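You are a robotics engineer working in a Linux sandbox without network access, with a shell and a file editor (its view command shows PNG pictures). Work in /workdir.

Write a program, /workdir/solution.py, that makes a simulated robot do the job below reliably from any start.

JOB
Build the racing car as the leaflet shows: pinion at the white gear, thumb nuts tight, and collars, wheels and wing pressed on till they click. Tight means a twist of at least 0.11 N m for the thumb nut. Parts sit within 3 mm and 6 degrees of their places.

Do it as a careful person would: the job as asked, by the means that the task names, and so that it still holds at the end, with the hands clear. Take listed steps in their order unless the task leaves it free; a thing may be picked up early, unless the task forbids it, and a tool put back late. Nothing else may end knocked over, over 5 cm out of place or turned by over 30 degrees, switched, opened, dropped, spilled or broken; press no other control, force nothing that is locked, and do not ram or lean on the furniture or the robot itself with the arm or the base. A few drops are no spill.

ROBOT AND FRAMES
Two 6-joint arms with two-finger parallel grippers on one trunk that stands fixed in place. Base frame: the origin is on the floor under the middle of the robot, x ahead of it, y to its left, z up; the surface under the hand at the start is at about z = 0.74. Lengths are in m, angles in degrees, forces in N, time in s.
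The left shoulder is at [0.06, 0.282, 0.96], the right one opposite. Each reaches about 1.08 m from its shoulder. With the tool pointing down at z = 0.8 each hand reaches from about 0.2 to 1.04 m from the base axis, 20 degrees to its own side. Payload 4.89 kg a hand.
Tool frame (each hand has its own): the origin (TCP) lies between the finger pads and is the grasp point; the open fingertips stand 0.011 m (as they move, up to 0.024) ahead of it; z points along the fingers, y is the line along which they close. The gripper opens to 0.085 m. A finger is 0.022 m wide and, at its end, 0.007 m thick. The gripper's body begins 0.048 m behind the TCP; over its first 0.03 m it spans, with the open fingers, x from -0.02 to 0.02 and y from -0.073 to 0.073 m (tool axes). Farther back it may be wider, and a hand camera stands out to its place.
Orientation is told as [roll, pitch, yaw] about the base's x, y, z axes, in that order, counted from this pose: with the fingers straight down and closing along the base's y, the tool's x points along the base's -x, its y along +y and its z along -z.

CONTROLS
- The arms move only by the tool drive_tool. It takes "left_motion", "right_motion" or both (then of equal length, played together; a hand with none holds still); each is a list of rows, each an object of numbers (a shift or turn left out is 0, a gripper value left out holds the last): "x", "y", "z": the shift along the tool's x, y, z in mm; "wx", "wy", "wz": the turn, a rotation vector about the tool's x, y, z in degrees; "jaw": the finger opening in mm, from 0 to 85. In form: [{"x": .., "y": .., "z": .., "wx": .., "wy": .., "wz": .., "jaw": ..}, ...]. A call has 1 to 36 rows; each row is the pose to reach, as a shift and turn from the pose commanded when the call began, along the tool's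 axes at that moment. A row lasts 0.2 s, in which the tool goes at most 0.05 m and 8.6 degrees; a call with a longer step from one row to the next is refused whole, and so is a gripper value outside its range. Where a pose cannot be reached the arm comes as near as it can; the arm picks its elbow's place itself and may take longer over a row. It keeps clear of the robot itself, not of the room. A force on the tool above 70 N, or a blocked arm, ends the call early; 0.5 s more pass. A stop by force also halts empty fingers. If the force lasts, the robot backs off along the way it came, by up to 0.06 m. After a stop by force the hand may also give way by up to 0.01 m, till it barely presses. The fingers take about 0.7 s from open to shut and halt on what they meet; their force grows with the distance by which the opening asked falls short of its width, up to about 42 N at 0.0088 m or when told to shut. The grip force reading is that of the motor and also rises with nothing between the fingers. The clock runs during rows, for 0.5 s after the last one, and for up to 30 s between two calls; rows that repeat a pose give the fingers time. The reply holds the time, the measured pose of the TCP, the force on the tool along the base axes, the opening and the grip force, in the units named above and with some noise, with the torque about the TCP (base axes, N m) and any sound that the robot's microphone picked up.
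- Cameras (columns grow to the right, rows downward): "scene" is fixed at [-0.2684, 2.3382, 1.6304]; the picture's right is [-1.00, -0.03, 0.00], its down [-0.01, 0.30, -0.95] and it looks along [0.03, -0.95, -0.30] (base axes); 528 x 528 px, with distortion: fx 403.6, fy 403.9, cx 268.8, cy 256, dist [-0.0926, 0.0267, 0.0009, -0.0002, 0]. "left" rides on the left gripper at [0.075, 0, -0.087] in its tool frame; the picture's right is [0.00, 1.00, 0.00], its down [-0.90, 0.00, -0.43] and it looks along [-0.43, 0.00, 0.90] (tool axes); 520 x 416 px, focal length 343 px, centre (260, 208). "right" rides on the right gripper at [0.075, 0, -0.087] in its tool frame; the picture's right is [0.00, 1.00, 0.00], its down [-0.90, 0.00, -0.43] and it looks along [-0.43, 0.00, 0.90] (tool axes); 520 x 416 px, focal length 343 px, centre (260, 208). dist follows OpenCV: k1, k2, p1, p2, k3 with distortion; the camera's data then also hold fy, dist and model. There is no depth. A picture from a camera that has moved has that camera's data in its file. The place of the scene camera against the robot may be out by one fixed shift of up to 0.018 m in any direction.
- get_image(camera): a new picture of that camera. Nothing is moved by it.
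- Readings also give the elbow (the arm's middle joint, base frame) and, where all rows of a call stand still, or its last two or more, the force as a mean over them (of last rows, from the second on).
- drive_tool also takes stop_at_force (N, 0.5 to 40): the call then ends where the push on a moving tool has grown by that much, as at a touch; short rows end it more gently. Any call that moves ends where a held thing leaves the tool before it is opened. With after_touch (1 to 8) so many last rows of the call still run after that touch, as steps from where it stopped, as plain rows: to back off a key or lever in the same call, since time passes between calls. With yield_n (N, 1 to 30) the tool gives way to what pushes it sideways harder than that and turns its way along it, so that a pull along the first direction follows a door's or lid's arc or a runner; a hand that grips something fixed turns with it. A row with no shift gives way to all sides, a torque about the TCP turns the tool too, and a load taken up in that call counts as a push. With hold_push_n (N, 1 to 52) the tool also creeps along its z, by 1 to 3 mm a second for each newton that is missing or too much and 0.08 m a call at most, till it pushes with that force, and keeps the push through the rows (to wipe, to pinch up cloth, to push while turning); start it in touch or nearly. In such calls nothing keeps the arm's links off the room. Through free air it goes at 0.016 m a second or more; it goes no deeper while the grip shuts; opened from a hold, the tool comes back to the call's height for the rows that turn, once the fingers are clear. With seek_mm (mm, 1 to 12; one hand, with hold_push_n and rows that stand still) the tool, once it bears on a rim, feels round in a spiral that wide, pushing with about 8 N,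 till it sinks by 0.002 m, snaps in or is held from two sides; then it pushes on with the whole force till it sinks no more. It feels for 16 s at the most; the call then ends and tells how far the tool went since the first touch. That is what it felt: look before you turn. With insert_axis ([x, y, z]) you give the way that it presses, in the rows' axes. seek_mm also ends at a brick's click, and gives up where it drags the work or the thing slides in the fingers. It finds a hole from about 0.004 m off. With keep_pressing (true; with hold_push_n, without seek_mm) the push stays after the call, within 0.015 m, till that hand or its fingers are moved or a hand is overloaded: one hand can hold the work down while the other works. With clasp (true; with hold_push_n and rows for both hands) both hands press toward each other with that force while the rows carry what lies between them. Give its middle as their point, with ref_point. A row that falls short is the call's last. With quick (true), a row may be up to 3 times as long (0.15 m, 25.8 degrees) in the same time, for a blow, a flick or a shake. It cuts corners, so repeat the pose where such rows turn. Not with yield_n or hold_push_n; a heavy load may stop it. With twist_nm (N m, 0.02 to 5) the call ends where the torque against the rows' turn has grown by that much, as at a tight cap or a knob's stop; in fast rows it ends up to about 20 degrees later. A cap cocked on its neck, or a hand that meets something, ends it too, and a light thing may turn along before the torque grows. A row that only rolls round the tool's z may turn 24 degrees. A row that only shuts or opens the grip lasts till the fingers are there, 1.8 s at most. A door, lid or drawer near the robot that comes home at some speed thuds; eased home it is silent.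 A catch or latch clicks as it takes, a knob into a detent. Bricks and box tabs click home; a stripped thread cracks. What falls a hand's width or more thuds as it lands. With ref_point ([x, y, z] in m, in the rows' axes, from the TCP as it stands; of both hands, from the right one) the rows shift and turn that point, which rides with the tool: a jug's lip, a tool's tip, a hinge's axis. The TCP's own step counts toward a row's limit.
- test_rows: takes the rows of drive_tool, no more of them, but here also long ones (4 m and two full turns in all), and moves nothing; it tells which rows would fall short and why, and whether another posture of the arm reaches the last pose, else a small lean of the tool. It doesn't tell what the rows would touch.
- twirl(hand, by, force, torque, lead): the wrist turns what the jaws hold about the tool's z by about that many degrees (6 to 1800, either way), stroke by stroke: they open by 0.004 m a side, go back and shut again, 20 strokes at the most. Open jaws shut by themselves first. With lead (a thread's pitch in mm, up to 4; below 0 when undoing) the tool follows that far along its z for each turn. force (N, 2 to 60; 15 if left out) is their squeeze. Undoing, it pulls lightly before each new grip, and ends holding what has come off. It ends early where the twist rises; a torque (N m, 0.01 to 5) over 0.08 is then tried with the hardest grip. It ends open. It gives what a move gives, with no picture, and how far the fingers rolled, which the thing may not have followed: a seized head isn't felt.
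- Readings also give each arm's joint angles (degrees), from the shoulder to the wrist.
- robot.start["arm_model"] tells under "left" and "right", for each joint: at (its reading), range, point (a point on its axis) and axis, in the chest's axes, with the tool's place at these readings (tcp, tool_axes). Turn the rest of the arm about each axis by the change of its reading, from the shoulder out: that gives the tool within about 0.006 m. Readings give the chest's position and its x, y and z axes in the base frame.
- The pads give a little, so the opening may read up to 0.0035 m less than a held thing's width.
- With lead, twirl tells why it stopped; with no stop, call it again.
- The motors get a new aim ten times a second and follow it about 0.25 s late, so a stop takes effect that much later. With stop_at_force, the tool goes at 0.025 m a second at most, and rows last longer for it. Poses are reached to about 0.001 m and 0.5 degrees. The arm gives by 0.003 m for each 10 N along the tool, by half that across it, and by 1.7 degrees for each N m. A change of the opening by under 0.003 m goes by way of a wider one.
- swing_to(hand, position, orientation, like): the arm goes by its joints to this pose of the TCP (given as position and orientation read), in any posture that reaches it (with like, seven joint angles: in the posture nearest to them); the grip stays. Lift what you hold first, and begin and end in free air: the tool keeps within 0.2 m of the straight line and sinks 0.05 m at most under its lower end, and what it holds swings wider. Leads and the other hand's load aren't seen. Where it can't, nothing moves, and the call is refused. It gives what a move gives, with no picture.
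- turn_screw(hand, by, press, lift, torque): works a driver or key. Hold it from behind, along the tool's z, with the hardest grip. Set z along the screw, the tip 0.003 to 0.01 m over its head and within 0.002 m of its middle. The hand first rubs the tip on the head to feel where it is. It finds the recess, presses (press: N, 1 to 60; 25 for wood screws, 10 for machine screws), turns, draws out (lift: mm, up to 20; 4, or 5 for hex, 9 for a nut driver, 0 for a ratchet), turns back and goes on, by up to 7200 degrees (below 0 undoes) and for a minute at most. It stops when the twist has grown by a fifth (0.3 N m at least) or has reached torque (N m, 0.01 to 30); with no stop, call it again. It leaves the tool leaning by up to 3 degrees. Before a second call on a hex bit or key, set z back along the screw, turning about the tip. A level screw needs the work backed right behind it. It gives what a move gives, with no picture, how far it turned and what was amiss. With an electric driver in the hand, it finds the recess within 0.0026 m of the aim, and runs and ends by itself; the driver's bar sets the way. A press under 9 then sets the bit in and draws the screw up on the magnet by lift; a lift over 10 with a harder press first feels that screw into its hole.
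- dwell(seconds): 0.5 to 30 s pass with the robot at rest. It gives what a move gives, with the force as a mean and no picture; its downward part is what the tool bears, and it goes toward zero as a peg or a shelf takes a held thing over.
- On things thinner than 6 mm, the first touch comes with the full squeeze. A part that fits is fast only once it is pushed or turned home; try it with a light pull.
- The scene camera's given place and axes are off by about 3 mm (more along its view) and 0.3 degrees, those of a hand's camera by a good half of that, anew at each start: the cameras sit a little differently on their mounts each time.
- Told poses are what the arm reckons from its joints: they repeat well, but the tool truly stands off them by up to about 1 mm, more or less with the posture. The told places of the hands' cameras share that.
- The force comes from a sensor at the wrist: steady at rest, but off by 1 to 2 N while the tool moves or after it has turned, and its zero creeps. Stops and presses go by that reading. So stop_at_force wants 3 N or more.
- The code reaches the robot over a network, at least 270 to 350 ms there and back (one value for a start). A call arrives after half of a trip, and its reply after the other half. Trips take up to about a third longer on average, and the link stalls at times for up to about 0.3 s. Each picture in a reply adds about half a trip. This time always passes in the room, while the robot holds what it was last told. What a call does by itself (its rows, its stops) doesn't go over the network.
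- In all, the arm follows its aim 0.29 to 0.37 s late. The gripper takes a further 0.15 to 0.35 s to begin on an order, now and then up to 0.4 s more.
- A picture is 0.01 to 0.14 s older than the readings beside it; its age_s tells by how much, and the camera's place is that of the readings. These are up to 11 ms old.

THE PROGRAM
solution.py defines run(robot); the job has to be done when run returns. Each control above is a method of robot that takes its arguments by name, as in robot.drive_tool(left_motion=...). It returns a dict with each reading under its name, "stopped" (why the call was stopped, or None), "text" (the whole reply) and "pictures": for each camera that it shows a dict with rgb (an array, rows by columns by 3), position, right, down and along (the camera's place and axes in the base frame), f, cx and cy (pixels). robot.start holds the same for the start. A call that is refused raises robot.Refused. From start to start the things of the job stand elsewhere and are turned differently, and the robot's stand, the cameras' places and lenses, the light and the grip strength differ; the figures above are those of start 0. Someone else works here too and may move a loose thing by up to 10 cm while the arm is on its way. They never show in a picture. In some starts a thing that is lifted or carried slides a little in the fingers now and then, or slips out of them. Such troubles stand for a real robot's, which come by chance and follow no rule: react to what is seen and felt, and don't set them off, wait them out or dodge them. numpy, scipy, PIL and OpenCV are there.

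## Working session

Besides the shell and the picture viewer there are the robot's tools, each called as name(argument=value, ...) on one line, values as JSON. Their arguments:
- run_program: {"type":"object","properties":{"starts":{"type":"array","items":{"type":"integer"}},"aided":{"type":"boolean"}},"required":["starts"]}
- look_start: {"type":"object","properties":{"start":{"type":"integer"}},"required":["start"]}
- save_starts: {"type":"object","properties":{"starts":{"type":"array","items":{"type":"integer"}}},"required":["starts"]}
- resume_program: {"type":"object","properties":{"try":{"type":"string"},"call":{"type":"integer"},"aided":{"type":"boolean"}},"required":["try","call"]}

Start 0 reads:
time_s: 0.0
left_position: [0.665, 0.2874, 1.0757]
left_orientation: [0.0, 0.0, 0.0]
left_contact_force: [0.0, 0.0, 0.0]
left_moment: [0.0, 0.0, 0.0]
left_gripper_width: 0.0852
left_grip_force: 0.1
left_joint angles: [-0.1, 15.9, 0.0, 81.6, 97.5, 90.0, -0.2]
left_elbow: [0.1761, 0.4131, 1.369]
right_position: [0.5656, -0.2835, 1.0973]
right_orientation: [0.1, 0.0, 0.0]
right_contact_force: [0.0, 0.0, 0.0]
right_moment: [0.0, 0.0, 0.0]
right_gripper_width: 0.0852
right_grip_force: 0.0
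right_joint angles: [0.3, 2.3, 0.0, 94.4, 96.7, 89.9, 0.3]
right_elbow: [0.077, -0.4131, 1.3852]
chest position: [-0.0, 0.0001, 0.96]
chest axes: [[1.0, 0.0, 0.0], [0.0, 1.0, 0.0], [0.0, 0.0, 1.0]]
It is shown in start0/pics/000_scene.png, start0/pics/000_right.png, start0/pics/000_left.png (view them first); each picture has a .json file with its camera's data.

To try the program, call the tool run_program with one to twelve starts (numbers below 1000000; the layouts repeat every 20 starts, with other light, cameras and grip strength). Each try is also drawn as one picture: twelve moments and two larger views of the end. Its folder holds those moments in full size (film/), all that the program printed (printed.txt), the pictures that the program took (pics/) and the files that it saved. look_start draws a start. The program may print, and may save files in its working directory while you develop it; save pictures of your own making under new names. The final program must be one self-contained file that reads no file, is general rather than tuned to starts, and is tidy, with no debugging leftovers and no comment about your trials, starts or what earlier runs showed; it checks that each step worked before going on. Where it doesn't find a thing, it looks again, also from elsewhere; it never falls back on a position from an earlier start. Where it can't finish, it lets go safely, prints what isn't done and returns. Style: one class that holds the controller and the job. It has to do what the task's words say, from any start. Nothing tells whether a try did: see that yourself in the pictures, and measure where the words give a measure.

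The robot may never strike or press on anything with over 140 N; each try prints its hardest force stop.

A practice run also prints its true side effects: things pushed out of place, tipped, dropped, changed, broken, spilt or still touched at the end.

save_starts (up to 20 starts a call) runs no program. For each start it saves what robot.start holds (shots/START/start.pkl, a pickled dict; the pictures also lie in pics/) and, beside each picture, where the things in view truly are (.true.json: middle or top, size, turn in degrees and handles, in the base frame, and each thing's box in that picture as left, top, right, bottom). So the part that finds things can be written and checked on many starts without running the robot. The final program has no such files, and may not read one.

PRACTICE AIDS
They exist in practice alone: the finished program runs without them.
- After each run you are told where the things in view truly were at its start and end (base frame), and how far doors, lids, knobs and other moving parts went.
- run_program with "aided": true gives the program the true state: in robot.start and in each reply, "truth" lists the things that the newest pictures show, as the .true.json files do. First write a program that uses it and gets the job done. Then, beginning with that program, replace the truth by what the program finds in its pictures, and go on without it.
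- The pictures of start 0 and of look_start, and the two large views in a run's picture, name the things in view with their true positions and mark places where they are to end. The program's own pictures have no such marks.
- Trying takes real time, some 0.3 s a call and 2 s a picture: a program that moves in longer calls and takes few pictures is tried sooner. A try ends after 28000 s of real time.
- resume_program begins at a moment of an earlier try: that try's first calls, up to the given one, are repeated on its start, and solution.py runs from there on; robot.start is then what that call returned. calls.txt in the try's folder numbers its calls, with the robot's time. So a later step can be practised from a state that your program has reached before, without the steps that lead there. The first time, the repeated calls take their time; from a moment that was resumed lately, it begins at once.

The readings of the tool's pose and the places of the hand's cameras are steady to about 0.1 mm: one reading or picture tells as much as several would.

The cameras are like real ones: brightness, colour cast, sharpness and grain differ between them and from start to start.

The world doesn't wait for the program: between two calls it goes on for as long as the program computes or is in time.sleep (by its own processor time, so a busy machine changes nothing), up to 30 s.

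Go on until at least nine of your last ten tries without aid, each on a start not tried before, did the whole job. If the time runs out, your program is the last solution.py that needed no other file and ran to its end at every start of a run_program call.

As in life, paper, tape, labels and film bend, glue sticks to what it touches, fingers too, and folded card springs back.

```bash
cd /workdir; ls -laR . | head -50; cat start0/pics/*.json; nproc; free -g; python3 -c "import cv2,scipy,numpy;print(cv2.__version__,scipy.__version__,numpy.__version__)"
```

```text
.:
total 16
drwxr-xr-x  4 agent agent 4096 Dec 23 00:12 .
drwxr-xr-x 22 root  root  4096 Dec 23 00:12 ..
drwxr-xr-x  2 agent agent 4096 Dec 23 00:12 pics
drwxr-xr-x  3 agent agent 4096 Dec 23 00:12 start0

./pics:
total 8
drwxr-xr-x 2 agent agent 4096 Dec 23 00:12 .
drwxr-xr-x 4 agent agent 4096 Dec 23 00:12 ..

./start0:
total 12
drwxr-xr-x 3 agent agent 4096 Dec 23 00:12 .
drwxr-xr-x 4 agent agent 4096 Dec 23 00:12 ..
drwxr-xr-x 2 agent agent 4096 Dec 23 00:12 pics

./start0/pics:
total 976
drwxr-xr-x 2 agent agent   4096 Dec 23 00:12 .
drwxr-xr-x 3 agent agent   4096 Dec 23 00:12 ..
-rw-r--r-- 1 agent agent    191 Jan  1  1970 000_left.json
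-rw-r--r-- 1 agent agent 258374 Jan  1  1970 000_left.png
-rw-r--r-- 1 agent agent    195 Jan  1  1970 000_right.json
-rw-r--r-- 1 agent agent 326575 Jan  1  1970 000_right.png
-rw-r--r-- 1 agent agent    278 Jan  1  1970 000_scene.json
-rw-r--r-- 1 agent agent 388546 Jan  1  1970 000_scene.png
{"position": [0.5907, 0.2875, 1.1636], "right": [0.0008, 1.0, -0.0], "down": [0.903, -0.0007, 0.4297], "along": [0.4297, -0.0003, -0.903], "f": 343.3, "cx": 260.0, "cy": 208.0, "age_s": 0.04}{"position": [0.4899, -0.284, 1.1848], "right": [0.0005, 1.0, 0.0009], "down": [0.9027, -0.0008, 0.4302], "along": [0.4302, 0.0006, -0.9027], "f": 343.3, "cx": 260.0, "cy": 208.0, "age_s": 0.032}{"position": [-0.2684, 2.3382, 1.6304], "right": [-0.9994, -0.0347, 0.0], "down": [-0.0104, 0.298, -0.9545], "along": [0.0331, -0.9539, -0.2982], "f": 403.6, "cx": 268.8, "cy": 256.0, "fy": 403.9, "dist": [-0.0926, 0.0267, 0.0009, -0.0002, 0], "model": "radial", "age_s": 0.014}2
               total        used        free      shared  buff/cache   available
Mem:               3           0           3           0           0           3
Swap:              0           0           0
4.12.0 1.16.1 2.3.5
```

View /workdir/start0/pics/000_scene.png

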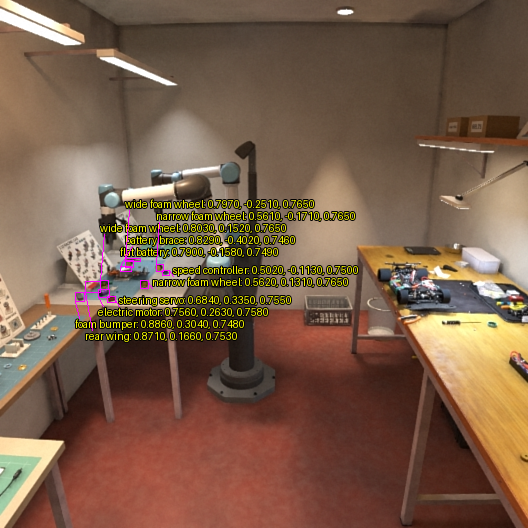

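View /workdir/start0/pics/000_right.png

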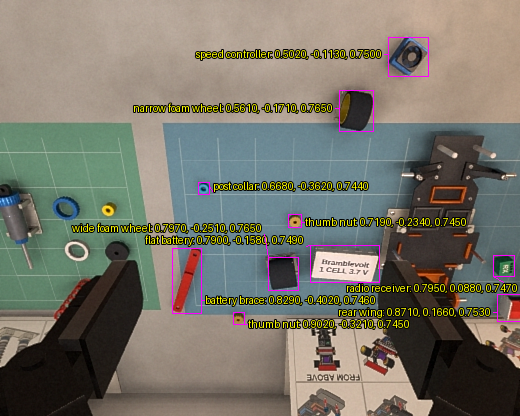

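View /workdir/start0/pics/000_left.png

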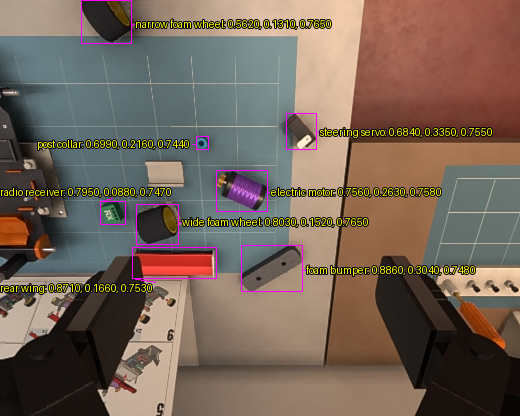

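save_starts(starts=[0,1,2,3,4,5,6,7,8,9,10,11,12,13,14,15,16,17,18,19])

```text
shots/0: start.pkl, pics/000_scene.true.json, pics/000_right.true.json, pics/000_left.true.json
shots/1: start.pkl, pics/000_scene.true.json, pics/000_right.true.json, pics/000_left.true.json
shots/2: start.pkl, pics/000_scene.true.json, pics/000_right.true.json, pics/000_left.true.json
shots/3: start.pkl, pics/000_scene.true.json, pics/000_right.true.json, pics/000_left.true.json
shots/4: start.pkl, pics/000_scene.true.json, pics/000_right.true.json, pics/000_left.true.json
shots/5: start.pkl, pics/000_scene.true.json, pics/000_right.true.json, pics/000_left.true.json
shots/6: start.pkl, pics/000_scene.true.json, pics/000_right.true.json, pics/000_left.true.json
shots/7: start.pkl, pics/000_scene.true.json, pics/000_right.true.json, pics/000_left.true.json
shots/8: start.pkl, pics/000_scene.true.json, pics/000_right.true.json, pics/000_left.true.json
shots/9: start.pkl, pics/000_scene.true.json, pics/000_right.true.json, pics/000_left.true.json
shots/10: start.pkl, pics/000_scene.true.json, pics/000_right.true.json, pics/000_left.true.json
shots/11: start.pkl, pics/000_scene.true.json, pics/000_right.true.json, pics/000_left.true.json
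shots/12: start.pkl, pics/000_scene.true.json, pics/000_right.true.json, pics/000_left.true.json
shots/13: start.pkl, pics/000_scene.true.json, pics/000_right.true.json, pics/000_left.true.json
shots/14: start.pkl, pics/000_scene.true.json, pics/000_right.true.json, pics/000_left.true.json
shots/15: start.pkl, pics/000_scene.true.json, pics/000_right.true.json, pics/000_left.true.json
shots/16: start.pkl, pics/000_scene.true.json, pics/000_right.true.json, pics/000_left.true.json
shots/17: start.pkl, pics/000_scene.true.json, pics/000_right.true.json, pics/000_left.true.json
shots/18: start.pkl, pics/000_scene.true.json, pics/000_right.true.json, pics/000_left.true.json
shots/19: start.pkl, pics/000_scene.true.json, pics/000_right.true.json, pics/000_left.true.json
```

```bash
cd /workdir; ls shots/0/pics; for c in scene right left; do echo $c; cat shots/0/pics/000_$c.true.json; echo; done; python3 -c "
import pickle
d=pickle.load(open('shots/0/start.pkl','rb'))
for k,v in d.items():
    if k!='pictures': print(k,':',v)
print({k:{kk:(vv if kk!='rgb' else vv.shape) for kk,vv in v.items()} for k,v in d['pictures'].items()})
"
```

```text
000_left.json
000_left.png
000_left.true.json
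000_right.json
000_right.png
000_right.true.json
000_scene.json
000_scene.png
000_scene.true.json
scene
{"time_s": 0.0, "things": [{"name": "electric motor", "centre": [0.756, 0.263, 0.758], "size": [0.06, 0.035, 0.035], "yaw": -116.0, "tilt": 0, "foot_top_z": [0.74, 0.775], "box": [98, 289, 109, 297]}, {"name": "steering servo", "centre": [0.684, 0.335, 0.755], "size": [0.036, 0.022, 0.031], "yaw": 44.0, "tilt": 0, "foot_top_z": [0.74, 0.771], "box": [107, 296, 115, 302]}, {"name": "radio receiver", "centre": [0.795, 0.088, 0.747], "size": [0.026, 0.02, 0.015], "yaw": 12.0, "tilt": 0, "foot_top_z": [0.74, 0.755]}, {"name": "speed controller", "centre": [0.502, -0.113, 0.75], "size": [0.032, 0.028, 0.021], "yaw": 149.0, "tilt": 0, "foot_top_z": [0.74, 0.761], "box": [162, 270, 169, 275]}, {"name": "flat battery", "centre": [0.79, -0.158, 0.749], "size": [0.093, 0.047, 0.018], "yaw": 85.0, "tilt": 0, "foot_top_z": [0.74, 0.758], "box": [120, 266, 131, 271]}, {"name": "battery brace", "centre": [0.829, -0.402, 0.746], "size": [0.128, 0.016, 0.012], "yaw": 160.0, "tilt": 0, "foot_top_z": [0.74, 0.752], "box": [125, 258, 140, 261]}, {"name": "foam bumper", "centre": [0.886, 0.304, 0.748], "size": [0.096, 0.028, 0.016], "yaw": -54.0, "tilt": 0, "foot_top_z": [0.74, 0.756], "box": [75, 292, 84, 301]}, {"name": "rear wing", "centre": [0.871, 0.166, 0.753], "size": [0.114, 0.036, 0.027], "yaw": -91.0, "tilt": 0, "foot_top_z": [0.74, 0.767], "box": [85, 281, 100, 292]}, {"name": "thumb nut", "centre": [0.719, -0.234, 0.745], "size": [0.017, 0.017, 0.01], "yaw": 96.0, "tilt": 0, "foot_top_z": [0.74, 0.75]}, {"name": "post collar", "centre": [0.699, 0.216, 0.744], "size": [0.014, 0.014, 0.009], "yaw": 159.0, "tilt": 0, "foot_top_z": [0.74, 0.749]}, {"name": "narrow foam wheel", "centre":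 [0.562, 0.131, 0.765], "size": [0.044, 0.044, 0.026], "yaw": -151.0, "tilt": 90, "foot_top_z": [0.743, 0.787], "box": [140, 280, 148, 288]}, {"name": "wide foam wheel", "centre": [0.803, 0.152, 0.765], "size": [0.044, 0.044, 0.038], "yaw": -161.0, "tilt": 90, "foot_top_z": [0.743, 0.787], "box": [100, 280, 108, 289]}, {"name": "thumb nut", "centre": [0.902, -0.321, 0.745], "size": [0.017, 0.017, 0.01], "yaw": -119.0, "tilt": 0, "foot_top_z": [0.74, 0.75]}, {"name": "post collar", "centre": [0.668, -0.362, 0.744], "size": [0.014, 0.014, 0.009], "yaw": -175.0, "tilt": 0, "foot_top_z": [0.74, 0.749]}, {"name": "narrow foam wheel", "centre": [0.561, -0.171, 0.765], "size": [0.044, 0.044, 0.026], "yaw": -10.0, "tilt": 90, "foot_top_z": [0.743, 0.787], "box": [156, 264, 163, 271]}, {"name": "wide foam wheel", "centre": [0.797, -0.251, 0.765], "size": [0.044, 0.044, 0.038], "yaw": 10.0, "tilt": 90, "foot_top_z": [0.743, 0.787], "box": [125, 260, 133, 267]}]}
right
{"time_s": 0.0, "things": [{"name": "electric motor", "centre": [0.756, 0.263, 0.758], "size": [0.06, 0.035, 0.035], "yaw": -116.0, "tilt": 0, "foot_top_z": [0.74, 0.775]}, {"name": "steering servo", "centre": [0.684, 0.335, 0.755], "size": [0.036, 0.022, 0.031], "yaw": 44.0, "tilt": 0, "foot_top_z": [0.74, 0.771]}, {"name": "radio receiver", "centre": [0.795, 0.088, 0.747], "size": [0.026, 0.02, 0.015], "yaw": 12.0, "tilt": 0, "foot_top_z": [0.74, 0.755], "box": [493, 255, 514, 276]}, {"name": "speed controller", "centre": [0.502, -0.113, 0.75], "size": [0.032, 0.028, 0.021], "yaw": 149.0, "tilt": 0, "foot_top_z": [0.74, 0.761], "box": [388, 37, 428, 76]}, {"name": "flat battery", "centre": [0.79, -0.158, 0.749], "size": [0.093, 0.047, 0.018], "yaw": 85.0, "tilt": 0, "foot_top_z": [0.74, 0.758], "box": [310, 245, 379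, 282]}, {"name": "battery brace", "centre": [0.829, -0.402, 0.746], "size": [0.128, 0.016, 0.012], "yaw": 160.0, "tilt": 0, "foot_top_z": [0.74, 0.752], "box": [172, 248, 201, 313]}, {"name": "foam bumper", "centre": [0.886, 0.304, 0.748], "size": [0.096, 0.028, 0.016], "yaw": -54.0, "tilt": 0, "foot_top_z": [0.74, 0.756]}, {"name": "rear wing", "centre": [0.871, 0.166, 0.753], "size": [0.114, 0.036, 0.027], "yaw": -91.0, "tilt": 0, "foot_top_z": [0.74, 0.767], "box": [497, 294, 520, 321]}, {"name": "thumb nut", "centre": [0.719, -0.234, 0.745], "size": [0.017, 0.017, 0.01], "yaw": 96.0, "tilt": 0, "foot_top_z": [0.74, 0.75], "box": [288, 214, 301, 227]}, {"name": "post collar", "centre": [0.699, 0.216, 0.744], "size": [0.014, 0.014, 0.009], "yaw": 159.0, "tilt": 0, "foot_top_z": [0.74, 0.749]}, {"name": "narrow foam wheel", "centre": [0.562, 0.131, 0.765], "size": [0.044, 0.044, 0.026], "yaw": -151.0, "tilt": 90, "foot_top_z": [0.743, 0.787]}, {"name": "wide foam wheel", "centre": [0.803, 0.152, 0.765], "size": [0.044, 0.044, 0.038], "yaw": -161.0, "tilt": 90, "foot_top_z": [0.743, 0.787]}, {"name": "thumb nut", "centre": [0.902, -0.321, 0.745], "size": [0.017, 0.017, 0.01], "yaw": -119.0, "tilt": 0, "foot_top_z": [0.74, 0.75], "box": [233, 312, 244, 324]}, {"name": "post collar", "centre": [0.668, -0.362, 0.744], "size": [0.014, 0.014, 0.009], "yaw": -175.0, "tilt": 0, "foot_top_z": [0.74, 0.749], "box": [198, 182, 209, 194]}, {"name": "narrow foam wheel", "centre": [0.561, -0.171, 0.765], "size": [0.044, 0.044, 0.026], "yaw": -10.0, "tilt": 90, "foot_top_z": [0.743, 0.787], "box": [339, 90, 373, 131]}, {"name": "wide foam wheel", "centre": [0.797, -0.251, 0.765], "size": [0.044, 0.044, 0.038], "yaw": 10.0, "tilt": 90, "foot_top_z": [0.743, 0.787], "box": [268, 257, 298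, 290]}]}
left
{"time_s": 0.0, "things": [{"name": "electric motor", "centre": [0.756, 0.263, 0.758], "size": [0.06, 0.035, 0.035], "yaw": -116.0, "tilt": 0, "foot_top_z": [0.74, 0.775], "box": [216, 170, 267, 211]}, {"name": "steering servo", "centre": [0.684, 0.335, 0.755], "size": [0.036, 0.022, 0.031], "yaw": 44.0, "tilt": 0, "foot_top_z": [0.74, 0.771], "box": [286, 113, 316, 149]}, {"name": "radio receiver", "centre": [0.795, 0.088, 0.747], "size": [0.026, 0.02, 0.015], "yaw": 12.0, "tilt": 0, "foot_top_z": [0.74, 0.755], "box": [100, 201, 125, 224]}, {"name": "speed controller", "centre": [0.502, -0.113, 0.75], "size": [0.032, 0.028, 0.021], "yaw": 149.0, "tilt": 0, "foot_top_z": [0.74, 0.761]}, {"name": "flat battery", "centre": [0.79, -0.158, 0.749], "size": [0.093, 0.047, 0.018], "yaw": 85.0, "tilt": 0, "foot_top_z": [0.74, 0.758]}, {"name": "battery brace", "centre": [0.829, -0.402, 0.746], "size": [0.128, 0.016, 0.012], "yaw": 160.0, "tilt": 0, "foot_top_z": [0.74, 0.752]}, {"name": "foam bumper", "centre": [0.886, 0.304, 0.748], "size": [0.096, 0.028, 0.016], "yaw": -54.0, "tilt": 0, "foot_top_z": [0.74, 0.756], "box": [241, 245, 302, 291]}, {"name": "rear wing", "centre": [0.871, 0.166, 0.753], "size": [0.114, 0.036, 0.027], "yaw": -91.0, "tilt": 0, "foot_top_z": [0.74, 0.767], "box": [132, 247, 216, 278]}, {"name": "thumb nut", "centre": [0.719, -0.234, 0.745], "size": [0.017, 0.017, 0.01], "yaw": 96.0, "tilt": 0, "foot_top_z": [0.74, 0.75]}, {"name": "post collar", "centre": [0.699, 0.216, 0.744], "size": [0.014, 0.014, 0.009], "yaw": 159.0, "tilt": 0, "foot_top_z": [0.74, 0.749], "box": [196, 136, 208, 149]}, {"name": "narrow foam wheel", "centre": [0.562, 0.131, 0.765], "size": [0.044, 0.044, 0.026], "yaw": -151.0, "tilt": 90, "foot_top_z": [0.743, 0.787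], "box": [81, 0, 131, 43]}, {"name": "wide foam wheel", "centre": [0.803, 0.152, 0.765], "size": [0.044, 0.044, 0.038], "yaw": -161.0, "tilt": 90, "foot_top_z": [0.743, 0.787], "box": [136, 204, 178, 244]}, {"name": "thumb nut", "centre": [0.902, -0.321, 0.745], "size": [0.017, 0.017, 0.01], "yaw": -119.0, "tilt": 0, "foot_top_z": [0.74, 0.75]}, {"name": "post collar", "centre": [0.668, -0.362, 0.744], "size": [0.014, 0.014, 0.009], "yaw": -175.0, "tilt": 0, "foot_top_z": [0.74, 0.749]}, {"name": "narrow foam wheel", "centre": [0.561, -0.171, 0.765], "size": [0.044, 0.044, 0.026], "yaw": -10.0, "tilt": 90, "foot_top_z": [0.743, 0.787]}, {"name": "wide foam wheel", "centre": [0.797, -0.251, 0.765], "size": [0.044, 0.044, 0.038], "yaw": 10.0, "tilt": 90, "foot_top_z": [0.743, 0.787]}]}
stopped : None
text : time_s: 0.0
left_position: [0.665, 0.2874, 1.0757]
left_orientation: [0.0, 0.0, 0.0]
left_contact_force: [0.0, 0.0, 0.0]
left_moment: [0.0, 0.0, 0.0]
left_gripper_width: 0.0852
left_grip_force: 0.1
left_joint angles: [-0.1, 15.9, 0.0, 81.6, 97.5, 90.0, -0.2]
left_elbow: [0.1761, 0.4131, 1.369]
right_position: [0.5656, -0.2835, 1.0973]
right_orientation: [0.1, 0.0, 0.0]
right_contact_force: [0.0, 0.0, 0.0]
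right_moment: [0.0, 0.0, 0.0]
right_gripper_width: 0.0852
right_grip_force: 0.0
right_joint angles: [0.3, 2.3, 0.0, 94.4, 96.7, 89.9, 0.3]
right_elbow: [0.077, -0.4131, 1.3852]
chest position: [-0.0, 0.0001, 0.96]
chest axes: [[1.0, 0.0, 0.0], [0.0, 1.0, 0.0], [0.0, 0.0, 1.0]]
time_s : 0.0
left_position : [0.665, 0.2874, 1.0757]
left_orientation : [0.0, 0.0, 0.0]
left_contact_force : [0.0, 0.0, 0.0]
left_moment : [0.0, 0.0, 0.0]
left_gripper_width : 0.0852
left_grip_force : 0.1
left_joint angles : [-0.1, 15.9, 0.0, 81.6, 97.5, 90.0, -0.2]
left_elbow : [0.1761, 0.4131, 1.369]
right_position : [0.5656, -0.2835, 1.0973]
right_orientation : [0.1, 0.0, 0.0]
right_contact_force : [0.0, 0.0, 0.0]
right_moment : [0.0, 0.0, 0.0]
right_gripper_width : 0.0852
right_grip_force : 0.0
right_joint angles : [0.3, 2.3, 0.0, 94.4, 96.7, 89.9, 0.3]
right_elbow : [0.077, -0.4131, 1.3852]
chest position : [-0.0, 0.0001, 0.96]
chest axes : [[1.0, 0.0, 0.0], [0.0, 1.0, 0.0], [0.0, 0.0, 1.0]]
arm_model : {'left': {'at': [-0.13, 15.85, 0.0, 81.62, 97.48, 90.0, -0.18], 'range': [[-170.0, 170.0], [-95.0, 112.0], [0.0, 0.0], [2.0, 164.0], [-66.0, 273.0], [-170.0, 170.0], [-175.0, 175.0]], 'point': [[0.06, 0.42, 0.0], [0.0603, 0.282, 0.0], [0.0603, 0.282, 0.0], [0.1761, 0.4133, 0.4088], [0.5648, 0.4142, 0.3578], [0.5651, 0.2872, 0.3578], [0.6651, 0.2874, 0.2579]], 'axis': [[0.0, 0.0, -1.0], [-0.0023, 1.0, 0.0], [0.0, 0.0, 0.0], [-0.0023, 1.0, 0.0], [0.0023, -1.0, 0.0], [1.0, 0.0023, 0.0002], [-0.0002, 0.0, 1.0]], 'slides': [False, False, False, False, False, False, False], 'tcp': [0.6651, 0.2874, 0.1158], 'tool_axes': [[-1.0, 0.0008, -0.0002], [0.0008, 1.0, 0.0], [0.0002, 0.0, -1.0]]}, 'right': {'at': [0.26, 2.25, 0.0, 94.41, 96.7, 89.94, 0.28], 'range': [[-170.0, 170.0], [-95.0, 112.0], [0.0, 0.0],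 [2.0, 164.0], [-66.0, 273.0], [-170.0, 170.0], [-175.0, 175.0]], 'point': [[0.06, -0.42, 0.0], [0.0594, -0.282, 0.0], [0.0594, -0.282, 0.0], [0.0767, -0.4129, 0.4247], [0.466, -0.4111, 0.3792], [0.4654, -0.2841, 0.3792], [0.5655, -0.2836, 0.2792]], 'axis': [[0.0, 0.0, 1.0], [-0.0046, 1.0, 0.0], [0.0, 0.0, 0.0], [-0.0046, 1.0, 0.0], [0.0046, -1.0, 0.0], [-1.0, -0.0046, -0.0006], [0.0006, 0.001, -1.0]], 'slides': [False, False, False, False, False, False, False], 'tcp': [0.5656, -0.2835, 0.1372], 'tool_axes': [[-1.0, 0.0003, -0.0006], [0.0003, 1.0, 0.001], [0.0006, 0.001, -1.0]]}}
{'scene': {'position': array([-0.2684,  2.3382,  1.6304]), 'right': array([-0.9994, -0.0347,  0.    ]), 'down': array([-0.0104,  0.298 , -0.9545]), 'along': array([ 0.0331, -0.9539, -0.2982]), 'f': 403.6, 'cx': 268.8, 'cy': 256.0, 'fy': 403.9, 'dist': array([-0.0926,  0.0267,  0.0009, -0.0002,  0.    ]), 'model': 'radial', 'age_s': 0.014, 'rgb': (528, 528, 3)}, 'right': {'position': array([ 0.4899, -0.284 ,  1.1848]), 'right': array([5.e-04, 1.e+00, 9.e-04]), 'down': array([ 9.027e-01, -8.000e-04,  4.302e-01]), 'along': array([ 4.302e-01,  6.000e-04, -9.027e-01]), 'f': 343.3, 'cx': 260.0, 'cy': 208.0, 'age_s': 0.032, 'rgb': (416, 520, 3)}, 'left': {'position': array([0.5907, 0.2875, 1.1636]), 'right': array([ 8.e-04,  1.e+00, -0.e+00]), 'down': array([ 9.030e-01, -7.000e-04,  4.297e-01]), 'along': array([ 4.297e-01, -3.000e-04, -9.030e-01]), 'f': 343.3, 'cx': 260.0, 'cy': 208.0, 'age_s': 0.04, 'rgb': (416, 520, 3)}}
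```

```bash
cd /workdir; mkdir -p v; cat > mont.py <<'E'
import cv2,sys,numpy as np
def mont(files,out,cols=2,scale=1.0,rot=False):
    ims=[cv2.imread(f) if isinstance(f,str) else f for f in files]
    if rot: ims=[cv2.rotate(i,cv2.ROTATE_180) for i in ims]
    ims=[cv2.resize(i,None,fx=scale,fy=scale,interpolation=cv2.INTER_CUBIC if scale>1 else cv2.INTER_AREA) for i in ims]
    h=max(i.shape[0] for i in ims);w=max(i.shape[1] for i in ims)
    rows=(len(ims)+cols-1)//cols
    M=np.zeros((rows*h,cols*w,3),np.uint8)
    for k,i in enumerate(ims):
        M[(k//cols)*h:(k//cols)*h+i.shape[0],(k%cols)*w:(k%cols)*w+i.shape[1]]=i
    cv2.imwrite(out,M)
if __name__=='__main__':
    mont(sys.argv[5:],sys.argv[1],int(sys.argv[2]),float(sys.argv[3]),sys.argv[4]=='1')
E
python3 mont.py v/a.png 4 0.9 1 $(for s in 0 1 2 3 4 5; do echo shots/$s/pics/000_left.png shots/$s/pics/000_right.png; done)
python3 - <<'E'
import json
for s in range(20):
    t=json.load(open(f'/workdir/shots/{s}/pics/000_scene.true.json'))['things']
    print(s,len(t),' | '.join(f"{x['name'].split()[-1][:5]} {x['centre'][0]:.2f},{x['centre'][1]:.2f},{x['yaw']:.0f}" for x in t))
import collections
d=collections.defaultdict(set)
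for s in range(20):
    for x in json.load(open(f'/workdir/shots/{s}/pics/000_scene.true.json'))['things']:
        d[x['name']].add((tuple(x['size']),x['tilt'],tuple(x['foot_top_z'])))
for k,v in d.items(): print(k,v)
E
```

```text
0 16 motor 0.76,0.26,-116 | servo 0.68,0.34,44 | recei 0.80,0.09,12 | contr 0.50,-0.11,149 | batte 0.79,-0.16,85 | brace 0.83,-0.40,160 | bumpe 0.89,0.30,-54 | wing 0.87,0.17,-91 | nut 0.72,-0.23,96 | colla 0.70,0.22,159 | wheel 0.56,0.13,-151 | wheel 0.80,0.15,-161 | nut 0.90,-0.32,-119 | colla 0.67,-0.36,-175 | wheel 0.56,-0.17,-10 | wheel 0.80,-0.25,10
1 16 motor 0.68,-0.24,-66 | servo 0.90,0.23,-14 | recei 0.49,0.00,-60 | contr 0.82,-0.39,-40 | batte 0.48,-0.40,-122 | brace 0.47,-0.21,126 | bumpe 0.71,0.26,-22 | wing 0.82,0.12,-90 | nut 0.71,-0.38,-104 | colla 0.70,0.17,14 | wheel 0.59,0.02,166 | wheel 0.75,0.15,-160 | nut 0.78,-0.50,-118 | colla 0.63,-0.39,62 | wheel 0.70,-0.32,4 | wheel 0.77,-0.26,-24
2 16 motor 0.67,0.13,-134 | servo 0.41,0.09,130 | recei 0.61,0.29,87 | contr 0.53,-0.30,58 | batte 0.74,-0.09,69 | brace 0.73,-0.34,-177 | bumpe 0.72,0.37,9 | wing 0.77,0.22,-90 | nut 0.65,-0.14,110 | wheel 0.50,0.12,152 | wheel 0.71,0.21,-180 | nut 0.75,-0.28,49 | wheel 0.53,-0.18,-31 | wheel 0.71,-0.20,5 | chock 0.64,0.21,-90 | chock 0.71,0.21,-90
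3 16 motor 0.52,0.30,-106 | servo 0.43,0.15,-136 | recei 0.86,0.26,107 | batte 0.64,-0.41,-139 | brace 0.39,-0.18,16 | bumpe 0.63,0.35,-8 | wing 0.77,0.18,-92 | nut 0.81,-0.42,103 | colla 0.55,0.19,-89 | wheel 0.51,0.10,-180 | wheel 0.70,0.21,172 | nut 0.71,-0.32,24 | colla 0.55,-0.24,-124 | wheel 0.65,-0.23,-1 | wheel 0.73,-0.19,7 | chock 0.51,0.10,-90
4 16 motor 0.90,-0.21,-120 | servo 0.57,-0.09,-15 | recei 0.68,0.02,157 | contr 0.64,-0.25,-129 | batte 0.72,-0.18,-89 | brace 0.82,-0.42,-108 | bumpe 0.58,0.18,2 | wing 0.92,0.12,-90 | nut 0.89,-0.39,-103 | colla 0.67,0.12,177 | wheel 0.62,0.07,-144 | wheel 0.86,0.09,174 | nut 0.97,-0.41,-127 | colla 0.73,-0.41,-2 | wheel 0.74,-0.29,-5 | wheel 0.88,-0.29,-16
5 16 motor 0.49,0.16,20 | servo 0.54,0.05,137 | recei 0.99,0.27,-121 | batte 0.60,-0.32,106 | brace 0.81,-0.30,174 | bumpe 0.61,0.34,168 | wing 0.87,0.26,-90 | nut 0.75,-0.25,-7 | colla 0.67,0.26,-120 | wheel 0.71,0.16,-177 | wheel 0.81,0.20,156 | nut 0.73,-0.10,-149 | colla 0.46,-0.14,-17 | wheel 0.76,-0.17,18 | wheel 0.68,-0.11,-36 | chock 0.68,-0.11,-126
6 16 motor 0.78,0.39,-19 | servo 0.70,0.49,-134 | recei 0.91,0.44,-137 | contr 0.63,0.07,32 | batte 0.52,-0.05,159 | brace 0.82,-0.18,-152 | bumpe 0.79,0.48,72 | wing 0.87,0.32,-90 | nut 0.92,-0.28,-28 | colla 0.67,0.30,-81 | wheel 0.78,0.23,174 | wheel 0.81,0.32,177 | nut 0.96,-0.22,21 | colla 0.70,-0.11,-46 | wheel 0.64,0.00,9 | wheel 0.85,-0.06,12
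7 16 motor 0.76,0.38,80 | servo 0.58,0.12,85 | recei 0.52,0.30,-91 | contr 0.74,-0.18,88 | batte 0.77,-0.10,167 | brace 0.74,-0.37,156 | bumpe 0.73,0.12,-159 | wing 0.87,0.24,-90 | nut 0.89,-0.23,162 | wheel 0.67,0.20,-171 | wheel 0.80,0.25,174 | nut 0.85,-0.38,-51 | colla 0.57,-0.26,-15 | wheel 0.66,-0.22,-18 | wheel 0.81,-0.23,-26 | chock 0.66,-0.22,-108
8 16 motor 0.73,0.32,-70 | servo 0.92,0.30,165 | recei 0.74,0.11,27 | contr 1.00,-0.33,0 | batte 0.51,-0.20,-50 | brace 0.77,-0.35,-179 | bumpe 0.65,0.10,-4 | wing 0.83,0.19,-64 | nut 0.86,-0.20,-123 | colla 0.62,0.26,-46 | wheel 0.55,0.07,146 | wheel 0.80,0.09,-177 | nut 0.91,-0.40,47 | colla 0.59,-0.23,-148 | wheel 0.62,-0.15,-20 | wheel 0.85,-0.15,5
9 16 motor 0.46,0.07,78 | servo 0.69,0.02,-8 | recei 0.60,0.18,-164 | contr 0.61,-0.35,178 | brace 0.53,-0.47,-21 | bumpe 0.59,0.28,-89 | wing 0.74,0.18,-4 | nut 0.73,-0.31,-170 | wheel 0.55,0.07,-179 | wheel 0.70,0.09,-167 | nut 0.68,-0.27,51 | wheel 0.67,-0.33,36 | chock 0.67,-0.33,-54 | chock 0.64,0.12,-90 | chock 0.70,0.09,-77 | chock 0.55,0.07,-89
10 16 motor 0.61,0.33,-77 | servo 0.45,0.11,167 | batte 0.82,-0.42,101 | brace 0.65,-0.40,54 | bumpe 0.75,0.29,156 | wing 0.72,0.17,-100 | nut 0.57,-0.22,58 | wheel 0.60,0.07,157 | wheel 0.68,0.07,159 | nut 0.75,-0.22,-87 | colla 0.50,-0.35,66 | wheel 0.51,-0.20,-4 | wheel 0.58,-0.17,-21 | chock 0.51,-0.20,-94 | chock 0.58,-0.17,-111 | chass 0.63,-0.04,-90
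11 16 motor 0.72,0.09,-163 | servo 0.73,0.25,-75 | recei 0.87,0.27,28 | contr 0.59,-0.15,8 | batte 0.77,-0.14,-110 | brace 0.69,-0.39,-24 | bumpe 0.61,0.23,-110 | wing 0.80,0.28,105 | nut 0.66,-0.30,-25 | colla 0.67,0.33,-67 | wheel 0.62,0.11,166 | wheel 0.75,0.17,179 | nut 0.85,-0.35,-151 | colla 0.51,-0.22,163 | wheel 0.58,-0.26,-10 | wheel 0.68,-0.19,-4
12 16 motor 0.68,0.15,-78 | servo 0.86,0.37,97 | recei 0.79,0.30,-13 | contr 0.64,-0.25,72 | batte 0.56,-0.03,-91 | brace 0.74,-0.16,92 | bumpe 0.51,0.23,148 | wing 0.86,0.27,-94 | nut 0.80,-0.20,38 | colla 0.61,0.24,-158 | wheel 0.67,0.27,-179 | wheel 0.77,0.12,148 | nut 0.88,-0.33,-6 | colla 0.67,-0.39,-15 | wheel 0.65,-0.10,13 | wheel 0.83,-0.14,20
13 16 motor 0.41,0.27,-92 | servo 0.60,0.20,-94 | recei 0.41,0.35,-66 | contr 0.59,-0.06,106 | batte 0.46,-0.24,-156 | brace 0.74,-0.02,-89 | bumpe 0.63,0.37,-87 | wing 0.77,0.28,-92 | nut 0.77,-0.24,-54 | colla 0.53,0.32,63 | wheel 0.52,0.27,141 | wheel 0.72,0.18,175 | nut 0.80,-0.19,85 | colla 0.65,-0.24,-92 | wheel 0.52,-0.08,-31 | wheel 0.66,-0.14,10
14 16 motor 0.44,0.05,163 | servo 0.67,0.32,77 | recei 0.87,0.26,-142 | contr 0.63,-0.15,65 | batte 0.64,-0.24,-84 | brace 0.56,-0.42,88 | bumpe 0.60,0.34,-103 | wing 0.76,0.23,-95 | nut 0.73,-0.30,101 | colla 0.59,0.21,53 | wheel 0.44,0.12,146 | wheel 0.74,0.07,178 | nut 0.85,-0.36,-175 | colla 0.50,-0.21,-99 | wheel 0.50,-0.25,-17 | wheel 0.72,-0.21,11
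15 16 motor 0.42,0.17,176 | servo 0.97,0.41,75 | recei 0.57,0.26,79 | contr 0.52,0.06,97 | batte 0.46,-0.03,13 | brace 0.89,-0.24,-2 | bumpe 0.61,0.12,-120 | wing 0.81,0.30,-98 | nut 0.74,-0.22,98 | colla 0.49,0.22,68 | wheel 0.63,0.26,176 | wheel 0.80,0.20,-164 | nut 0.86,-0.11,-106 | colla 0.68,-0.10,-110 | wheel 0.64,-0.17,32 | wheel 0.78,-0.13,28
16 16 motor 0.71,0.23,-137 | servo 0.62,0.29,66 | recei 0.58,0.05,-69 | contr 0.49,-0.28,-9 | batte 0.48,-0.09,-146 | brace 0.46,-0.41,160 | bumpe 0.46,0.06,-97 | wing 0.77,0.12,-90 | nut 0.80,-0.36,-91 | wheel 0.58,0.17,166 | wheel 0.70,0.11,152 | nut 0.75,-0.47,-49 | colla 0.54,-0.33,-119 | wheel 0.56,-0.25,-7 | wheel 0.68,-0.27,-23 | chock 0.56,-0.25,-97
17 16 motor 0.54,0.19,-56 | servo 0.71,0.44,2 | recei 0.56,0.38,-125 | contr 0.37,0.01,-111 | batte 0.69,-0.07,-17 | brace 0.62,-0.21,11 | bumpe 0.78,0.38,-19 | wing 0.76,0.23,-84 | nut 0.61,-0.29,23 | wheel 0.57,0.29,-173 | wheel 0.65,0.18,175 | nut 0.78,-0.20,28 | colla 0.62,-0.34,107 | wheel 0.58,-0.14,1 | wheel 0.69,-0.14,3 | chock 0.57,0.29,-83
18 16 motor 0.57,0.23,-133 | servo 0.65,0.23,66 | recei 0.83,0.26,132 | contr 0.74,-0.15,144 | batte 0.65,-0.35,-58 | brace 0.50,-0.23,-116 | bumpe 0.74,0.28,-39 | wing 0.80,0.13,-76 | nut 0.86,-0.40,7 | colla 0.43,0.20,167 | wheel 0.53,0.07,174 | wheel 0.64,0.08,-149 | nut 0.88,-0.30,166 | colla 0.58,-0.28,93 | wheel 0.63,-0.20,-7 | wheel 0.75,-0.26,6
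19 16 motor 0.48,0.39,33 | servo 0.47,0.22,23 | recei 0.71,0.17,53 | contr 0.53,-0.10,51 | batte 0.51,0.06,51 | brace 0.69,-0.05,-177 | bumpe 0.58,0.43,-62 | wing 0.80,0.22,-91 | nut 0.85,-0.24,169 | colla 0.49,0.18,-98 | wheel 0.57,0.27,159 | wheel 0.75,0.32,177 | nut 0.94,-0.20,-71 | colla 0.60,-0.17,-160 | wheel 0.66,-0.14,-18 | wheel 0.78,-0.14,-27
electric motor {((0.06, 0.035, 0.035), 0, (0.74, 0.775))}
steering servo {((0.036, 0.022, 0.031), 0, (0.74, 0.771))}
radio receiver {((0.026, 0.02, 0.015), 0, (0.74, 0.755))}
speed controller {((0.032, 0.028, 0.021), 0, (0.74, 0.761))}
flat battery {((0.093, 0.047, 0.018), 0, (0.74, 0.758))}
battery brace {((0.128, 0.016, 0.012), 0, (0.74, 0.752))}
foam bumper {((0.096, 0.028, 0.016), 0, (0.74, 0.756))}
rear wing {((0.114, 0.036, 0.027), 0, (0.74, 0.767))}
thumb nut {((0.017, 0.017, 0.01), 0, (0.74, 0.75))}
post collar {((0.014, 0.014, 0.009), 0, (0.74, 0.749))}
narrow foam wheel {((0.044, 0.044, 0.026), 90, (0.743, 0.787))}
wide foam wheel {((0.044, 0.044, 0.038), 90, (0.743, 0.787))}
chock {((0.034, 0.037, 0.008), 0, (0.74, 0.748)), ((0.046, 0.037, 0.008), 0, (0.74, 0.748)), ((0.046, 0.034, 0.008), 0, (0.74, 0.748))}
racing car chassis {((0.124, 0.272, 0.055), 0, (0.765, 0.82))}
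```

View /workdir/v/a.png

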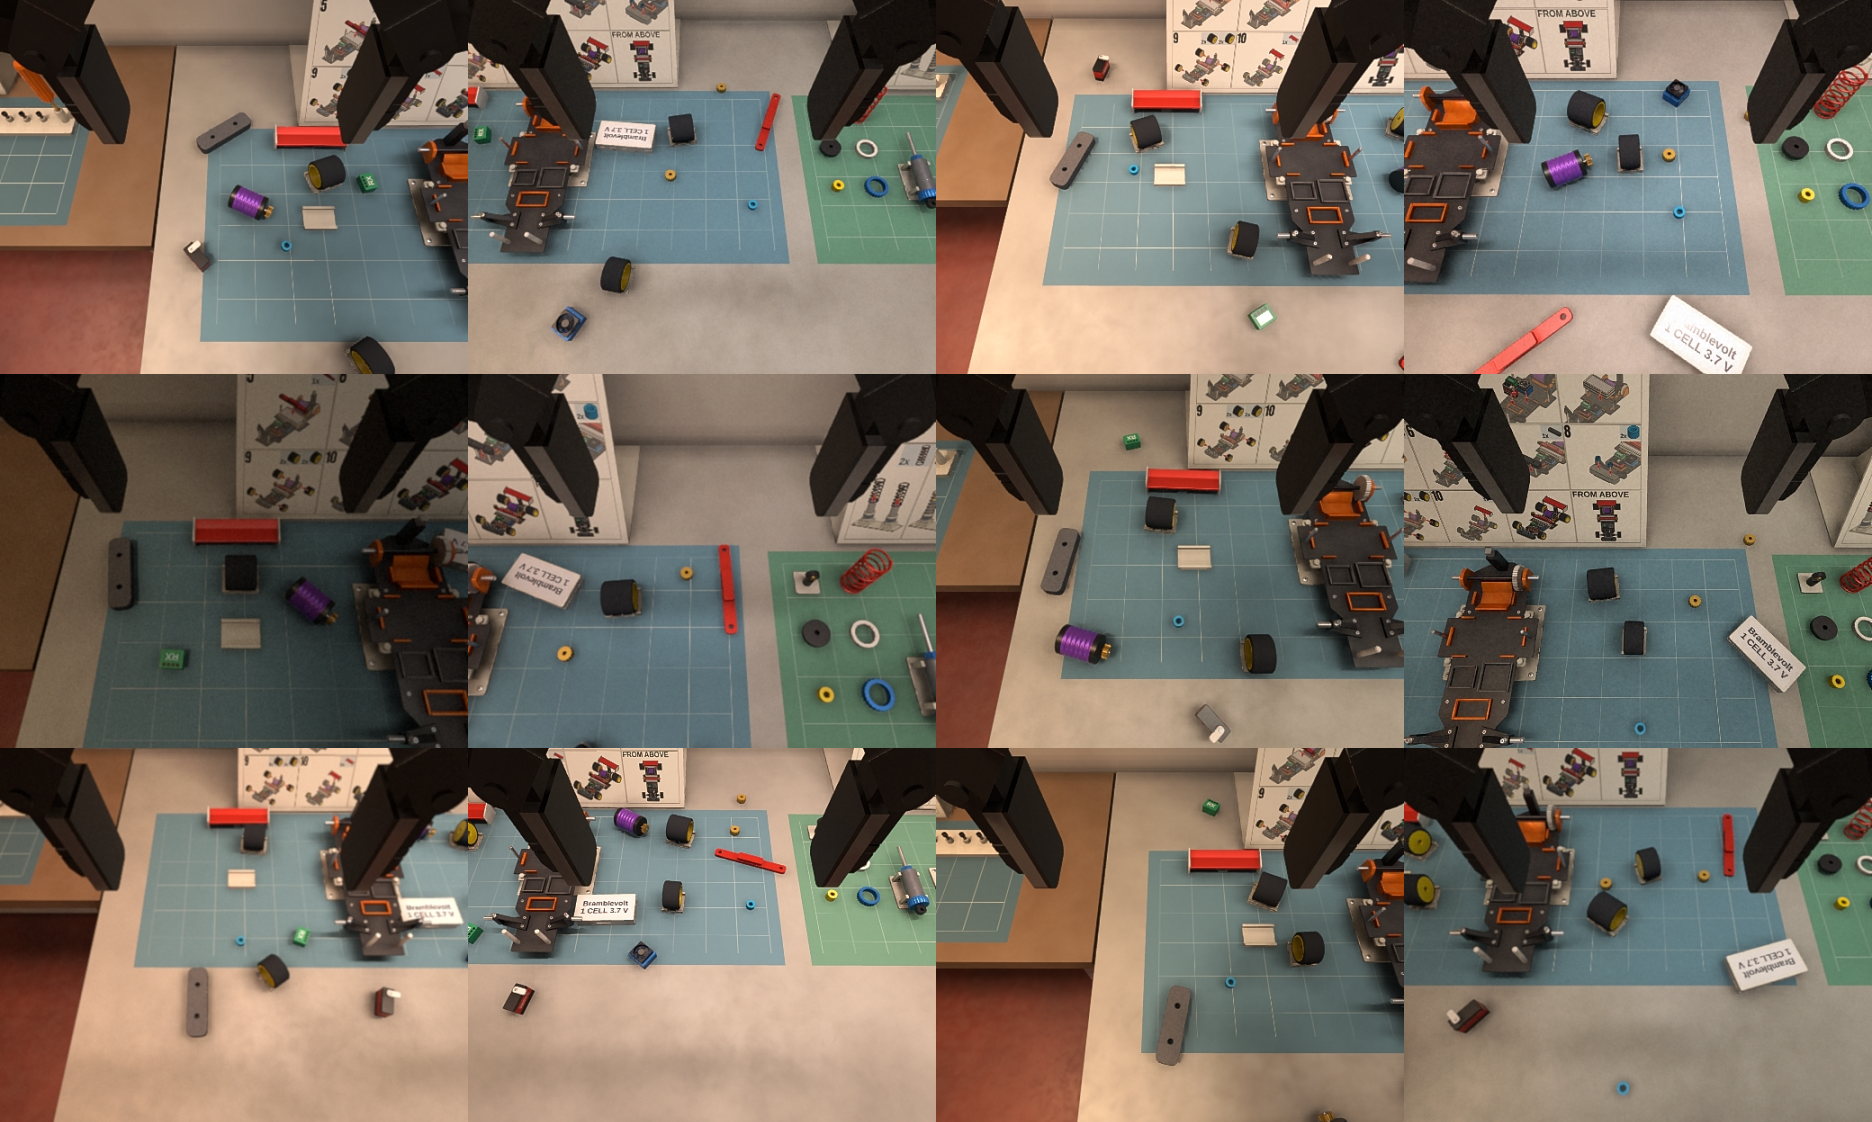

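```bash
cd /workdir; cat > base.py <<'E'
import numpy as np, pickle, cv2, json
from scipy.spatial.transform import Rotation as Rot
R0=np.diag([-1.,1,-1])
CAM=np.array([.075,0,-.087])
def rpy(r,p,y): return Rot.from_euler('xyz',[r,p,y],degrees=True).as_matrix()@R0
class B:
    def __init__(s,robot):
        s.r=robot; s.last=robot.start; s.cmd={}; s.n=0
        for h in('left','right'): s.cmd[h]=s.pose(h)
    def pose(s,h):
        return np.array(s.last[h+'_position'],float),rpy(*s.last[h+'_orientation'])
    def row(s,h,p,R,jaw=None):
        p0,Ra=s.cmd[h]
        d=Ra.T@(p-p0)*1000; w=Rot.from_matrix(Ra.T@R).as_rotvec(degrees=True)
        r=dict(x=d[0],y=d[1],z=d[2],wx=w[0],wy=w[1],wz=w[2])
        r={k:float(v) for k,v in r.items()}
        if jaw is not None: r['jaw']=float(jaw)
        return r
    def move(s,h,p=None,R=None,jaw=None,v=.04,w=8,hold=0,**kw):
        p0,Ra=s.cmd[h]
        p=p0 if p is None else np.array(p,float); R=Ra if R is None else R
        rv=Rot.from_matrix(Ra.T@R).as_rotvec()
        n=max(1,int(np.ceil(max(np.linalg.norm(p-p0)/v,np.degrees(np.linalg.norm(rv))/w))))
        ps=[(p0+(p-p0)*k/n,Ra@Rot.from_rotvec(rv*k/n).as_matrix()) for k in range(1,n+1)]
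        ps+=[ps[-1]]*hold
        while ps:
            ch,ps=ps[:20],ps[20:]
            s.last=s.r.drive_tool(**{h+'_motion':[s.row(h,a,b,jaw) for a,b in ch]},**kw)
            s.cmd[h]=ch[-1]
            if s.last['stopped'] or kw:
                s.cmd[h]=s.pose(h)
                if s.last['stopped']:
                    print('stopped',s.last['stopped']);break
        return s.last
    def look(s,h,target,dist,R,name):
        al=R@np.array([-.43,0,.903])
        p=np.array(target)-al*dist-R@CAM
        s.move(h,p,R,hold=1)
        print(name,'want',p.round(4),'got',s.last[h+'_position'],s.last[h+'_orientation'],s.last[h+'_joint angles'])
        return s.pic(h,name)
    def pic(s,h,name):
        o=s.r.get_image(camera=h)
        pc=o['pictures'][h]
        pickle.dump(dict(pic=pc,truth=o.get('truth'),rd={k:v for k,v in o.items() if k not in('pictures','truth')}),open(f'p_{name}.pkl','wb'))
        return o
E
cat base.py > solution.py; cat >> solution.py <<'E'
def run(robot):
    b=B(robot)
    print([m for m in dir(robot) if not m.startswith('_')])
    b.move('right',[.5,-.45,1.1])
    print(b.last['text']); print(b.last.keys(), b.last['pictures'].keys())
    o=b.look('left',[1.0,.03,.88],.40,rpy(0,-35,0),'leaf')
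    print(o['text'],o.get('truth'))
    k=0
    for z,x in((.97,1.02),(.88,.98),(.80,.94)):
        for y in(.12,-.06):
            b.look('left',[x,y,z+.02],.23,rpy(0,-30,0),f'leaf{k}');k+=1
    o=b.look('left',[.73,-.04,.78],.33,rpy(0,25.5,0),'top')
    print(o.get('truth'))
    for i,x in enumerate((.65,.74,.83)):
        o=b.look('left',[x,-.04,.78],.2,rpy(0,25.5,0),f'top{i}')
        print(o.get('truth'))
    for i,x in enumerate((.65,.74,.83)):
        o=b.look('left',[x,-.04,.78],.22,rpy(0,-15,0),f'obl{i}')
    b.move('left',[.7,0,.98])
    for i,x in enumerate((.65,.80)):
        o=b.look('left',[x,-.06,.78],.24,rpy(0,-25,-90),f'side{i}')
E
```

```text
(no output)
```

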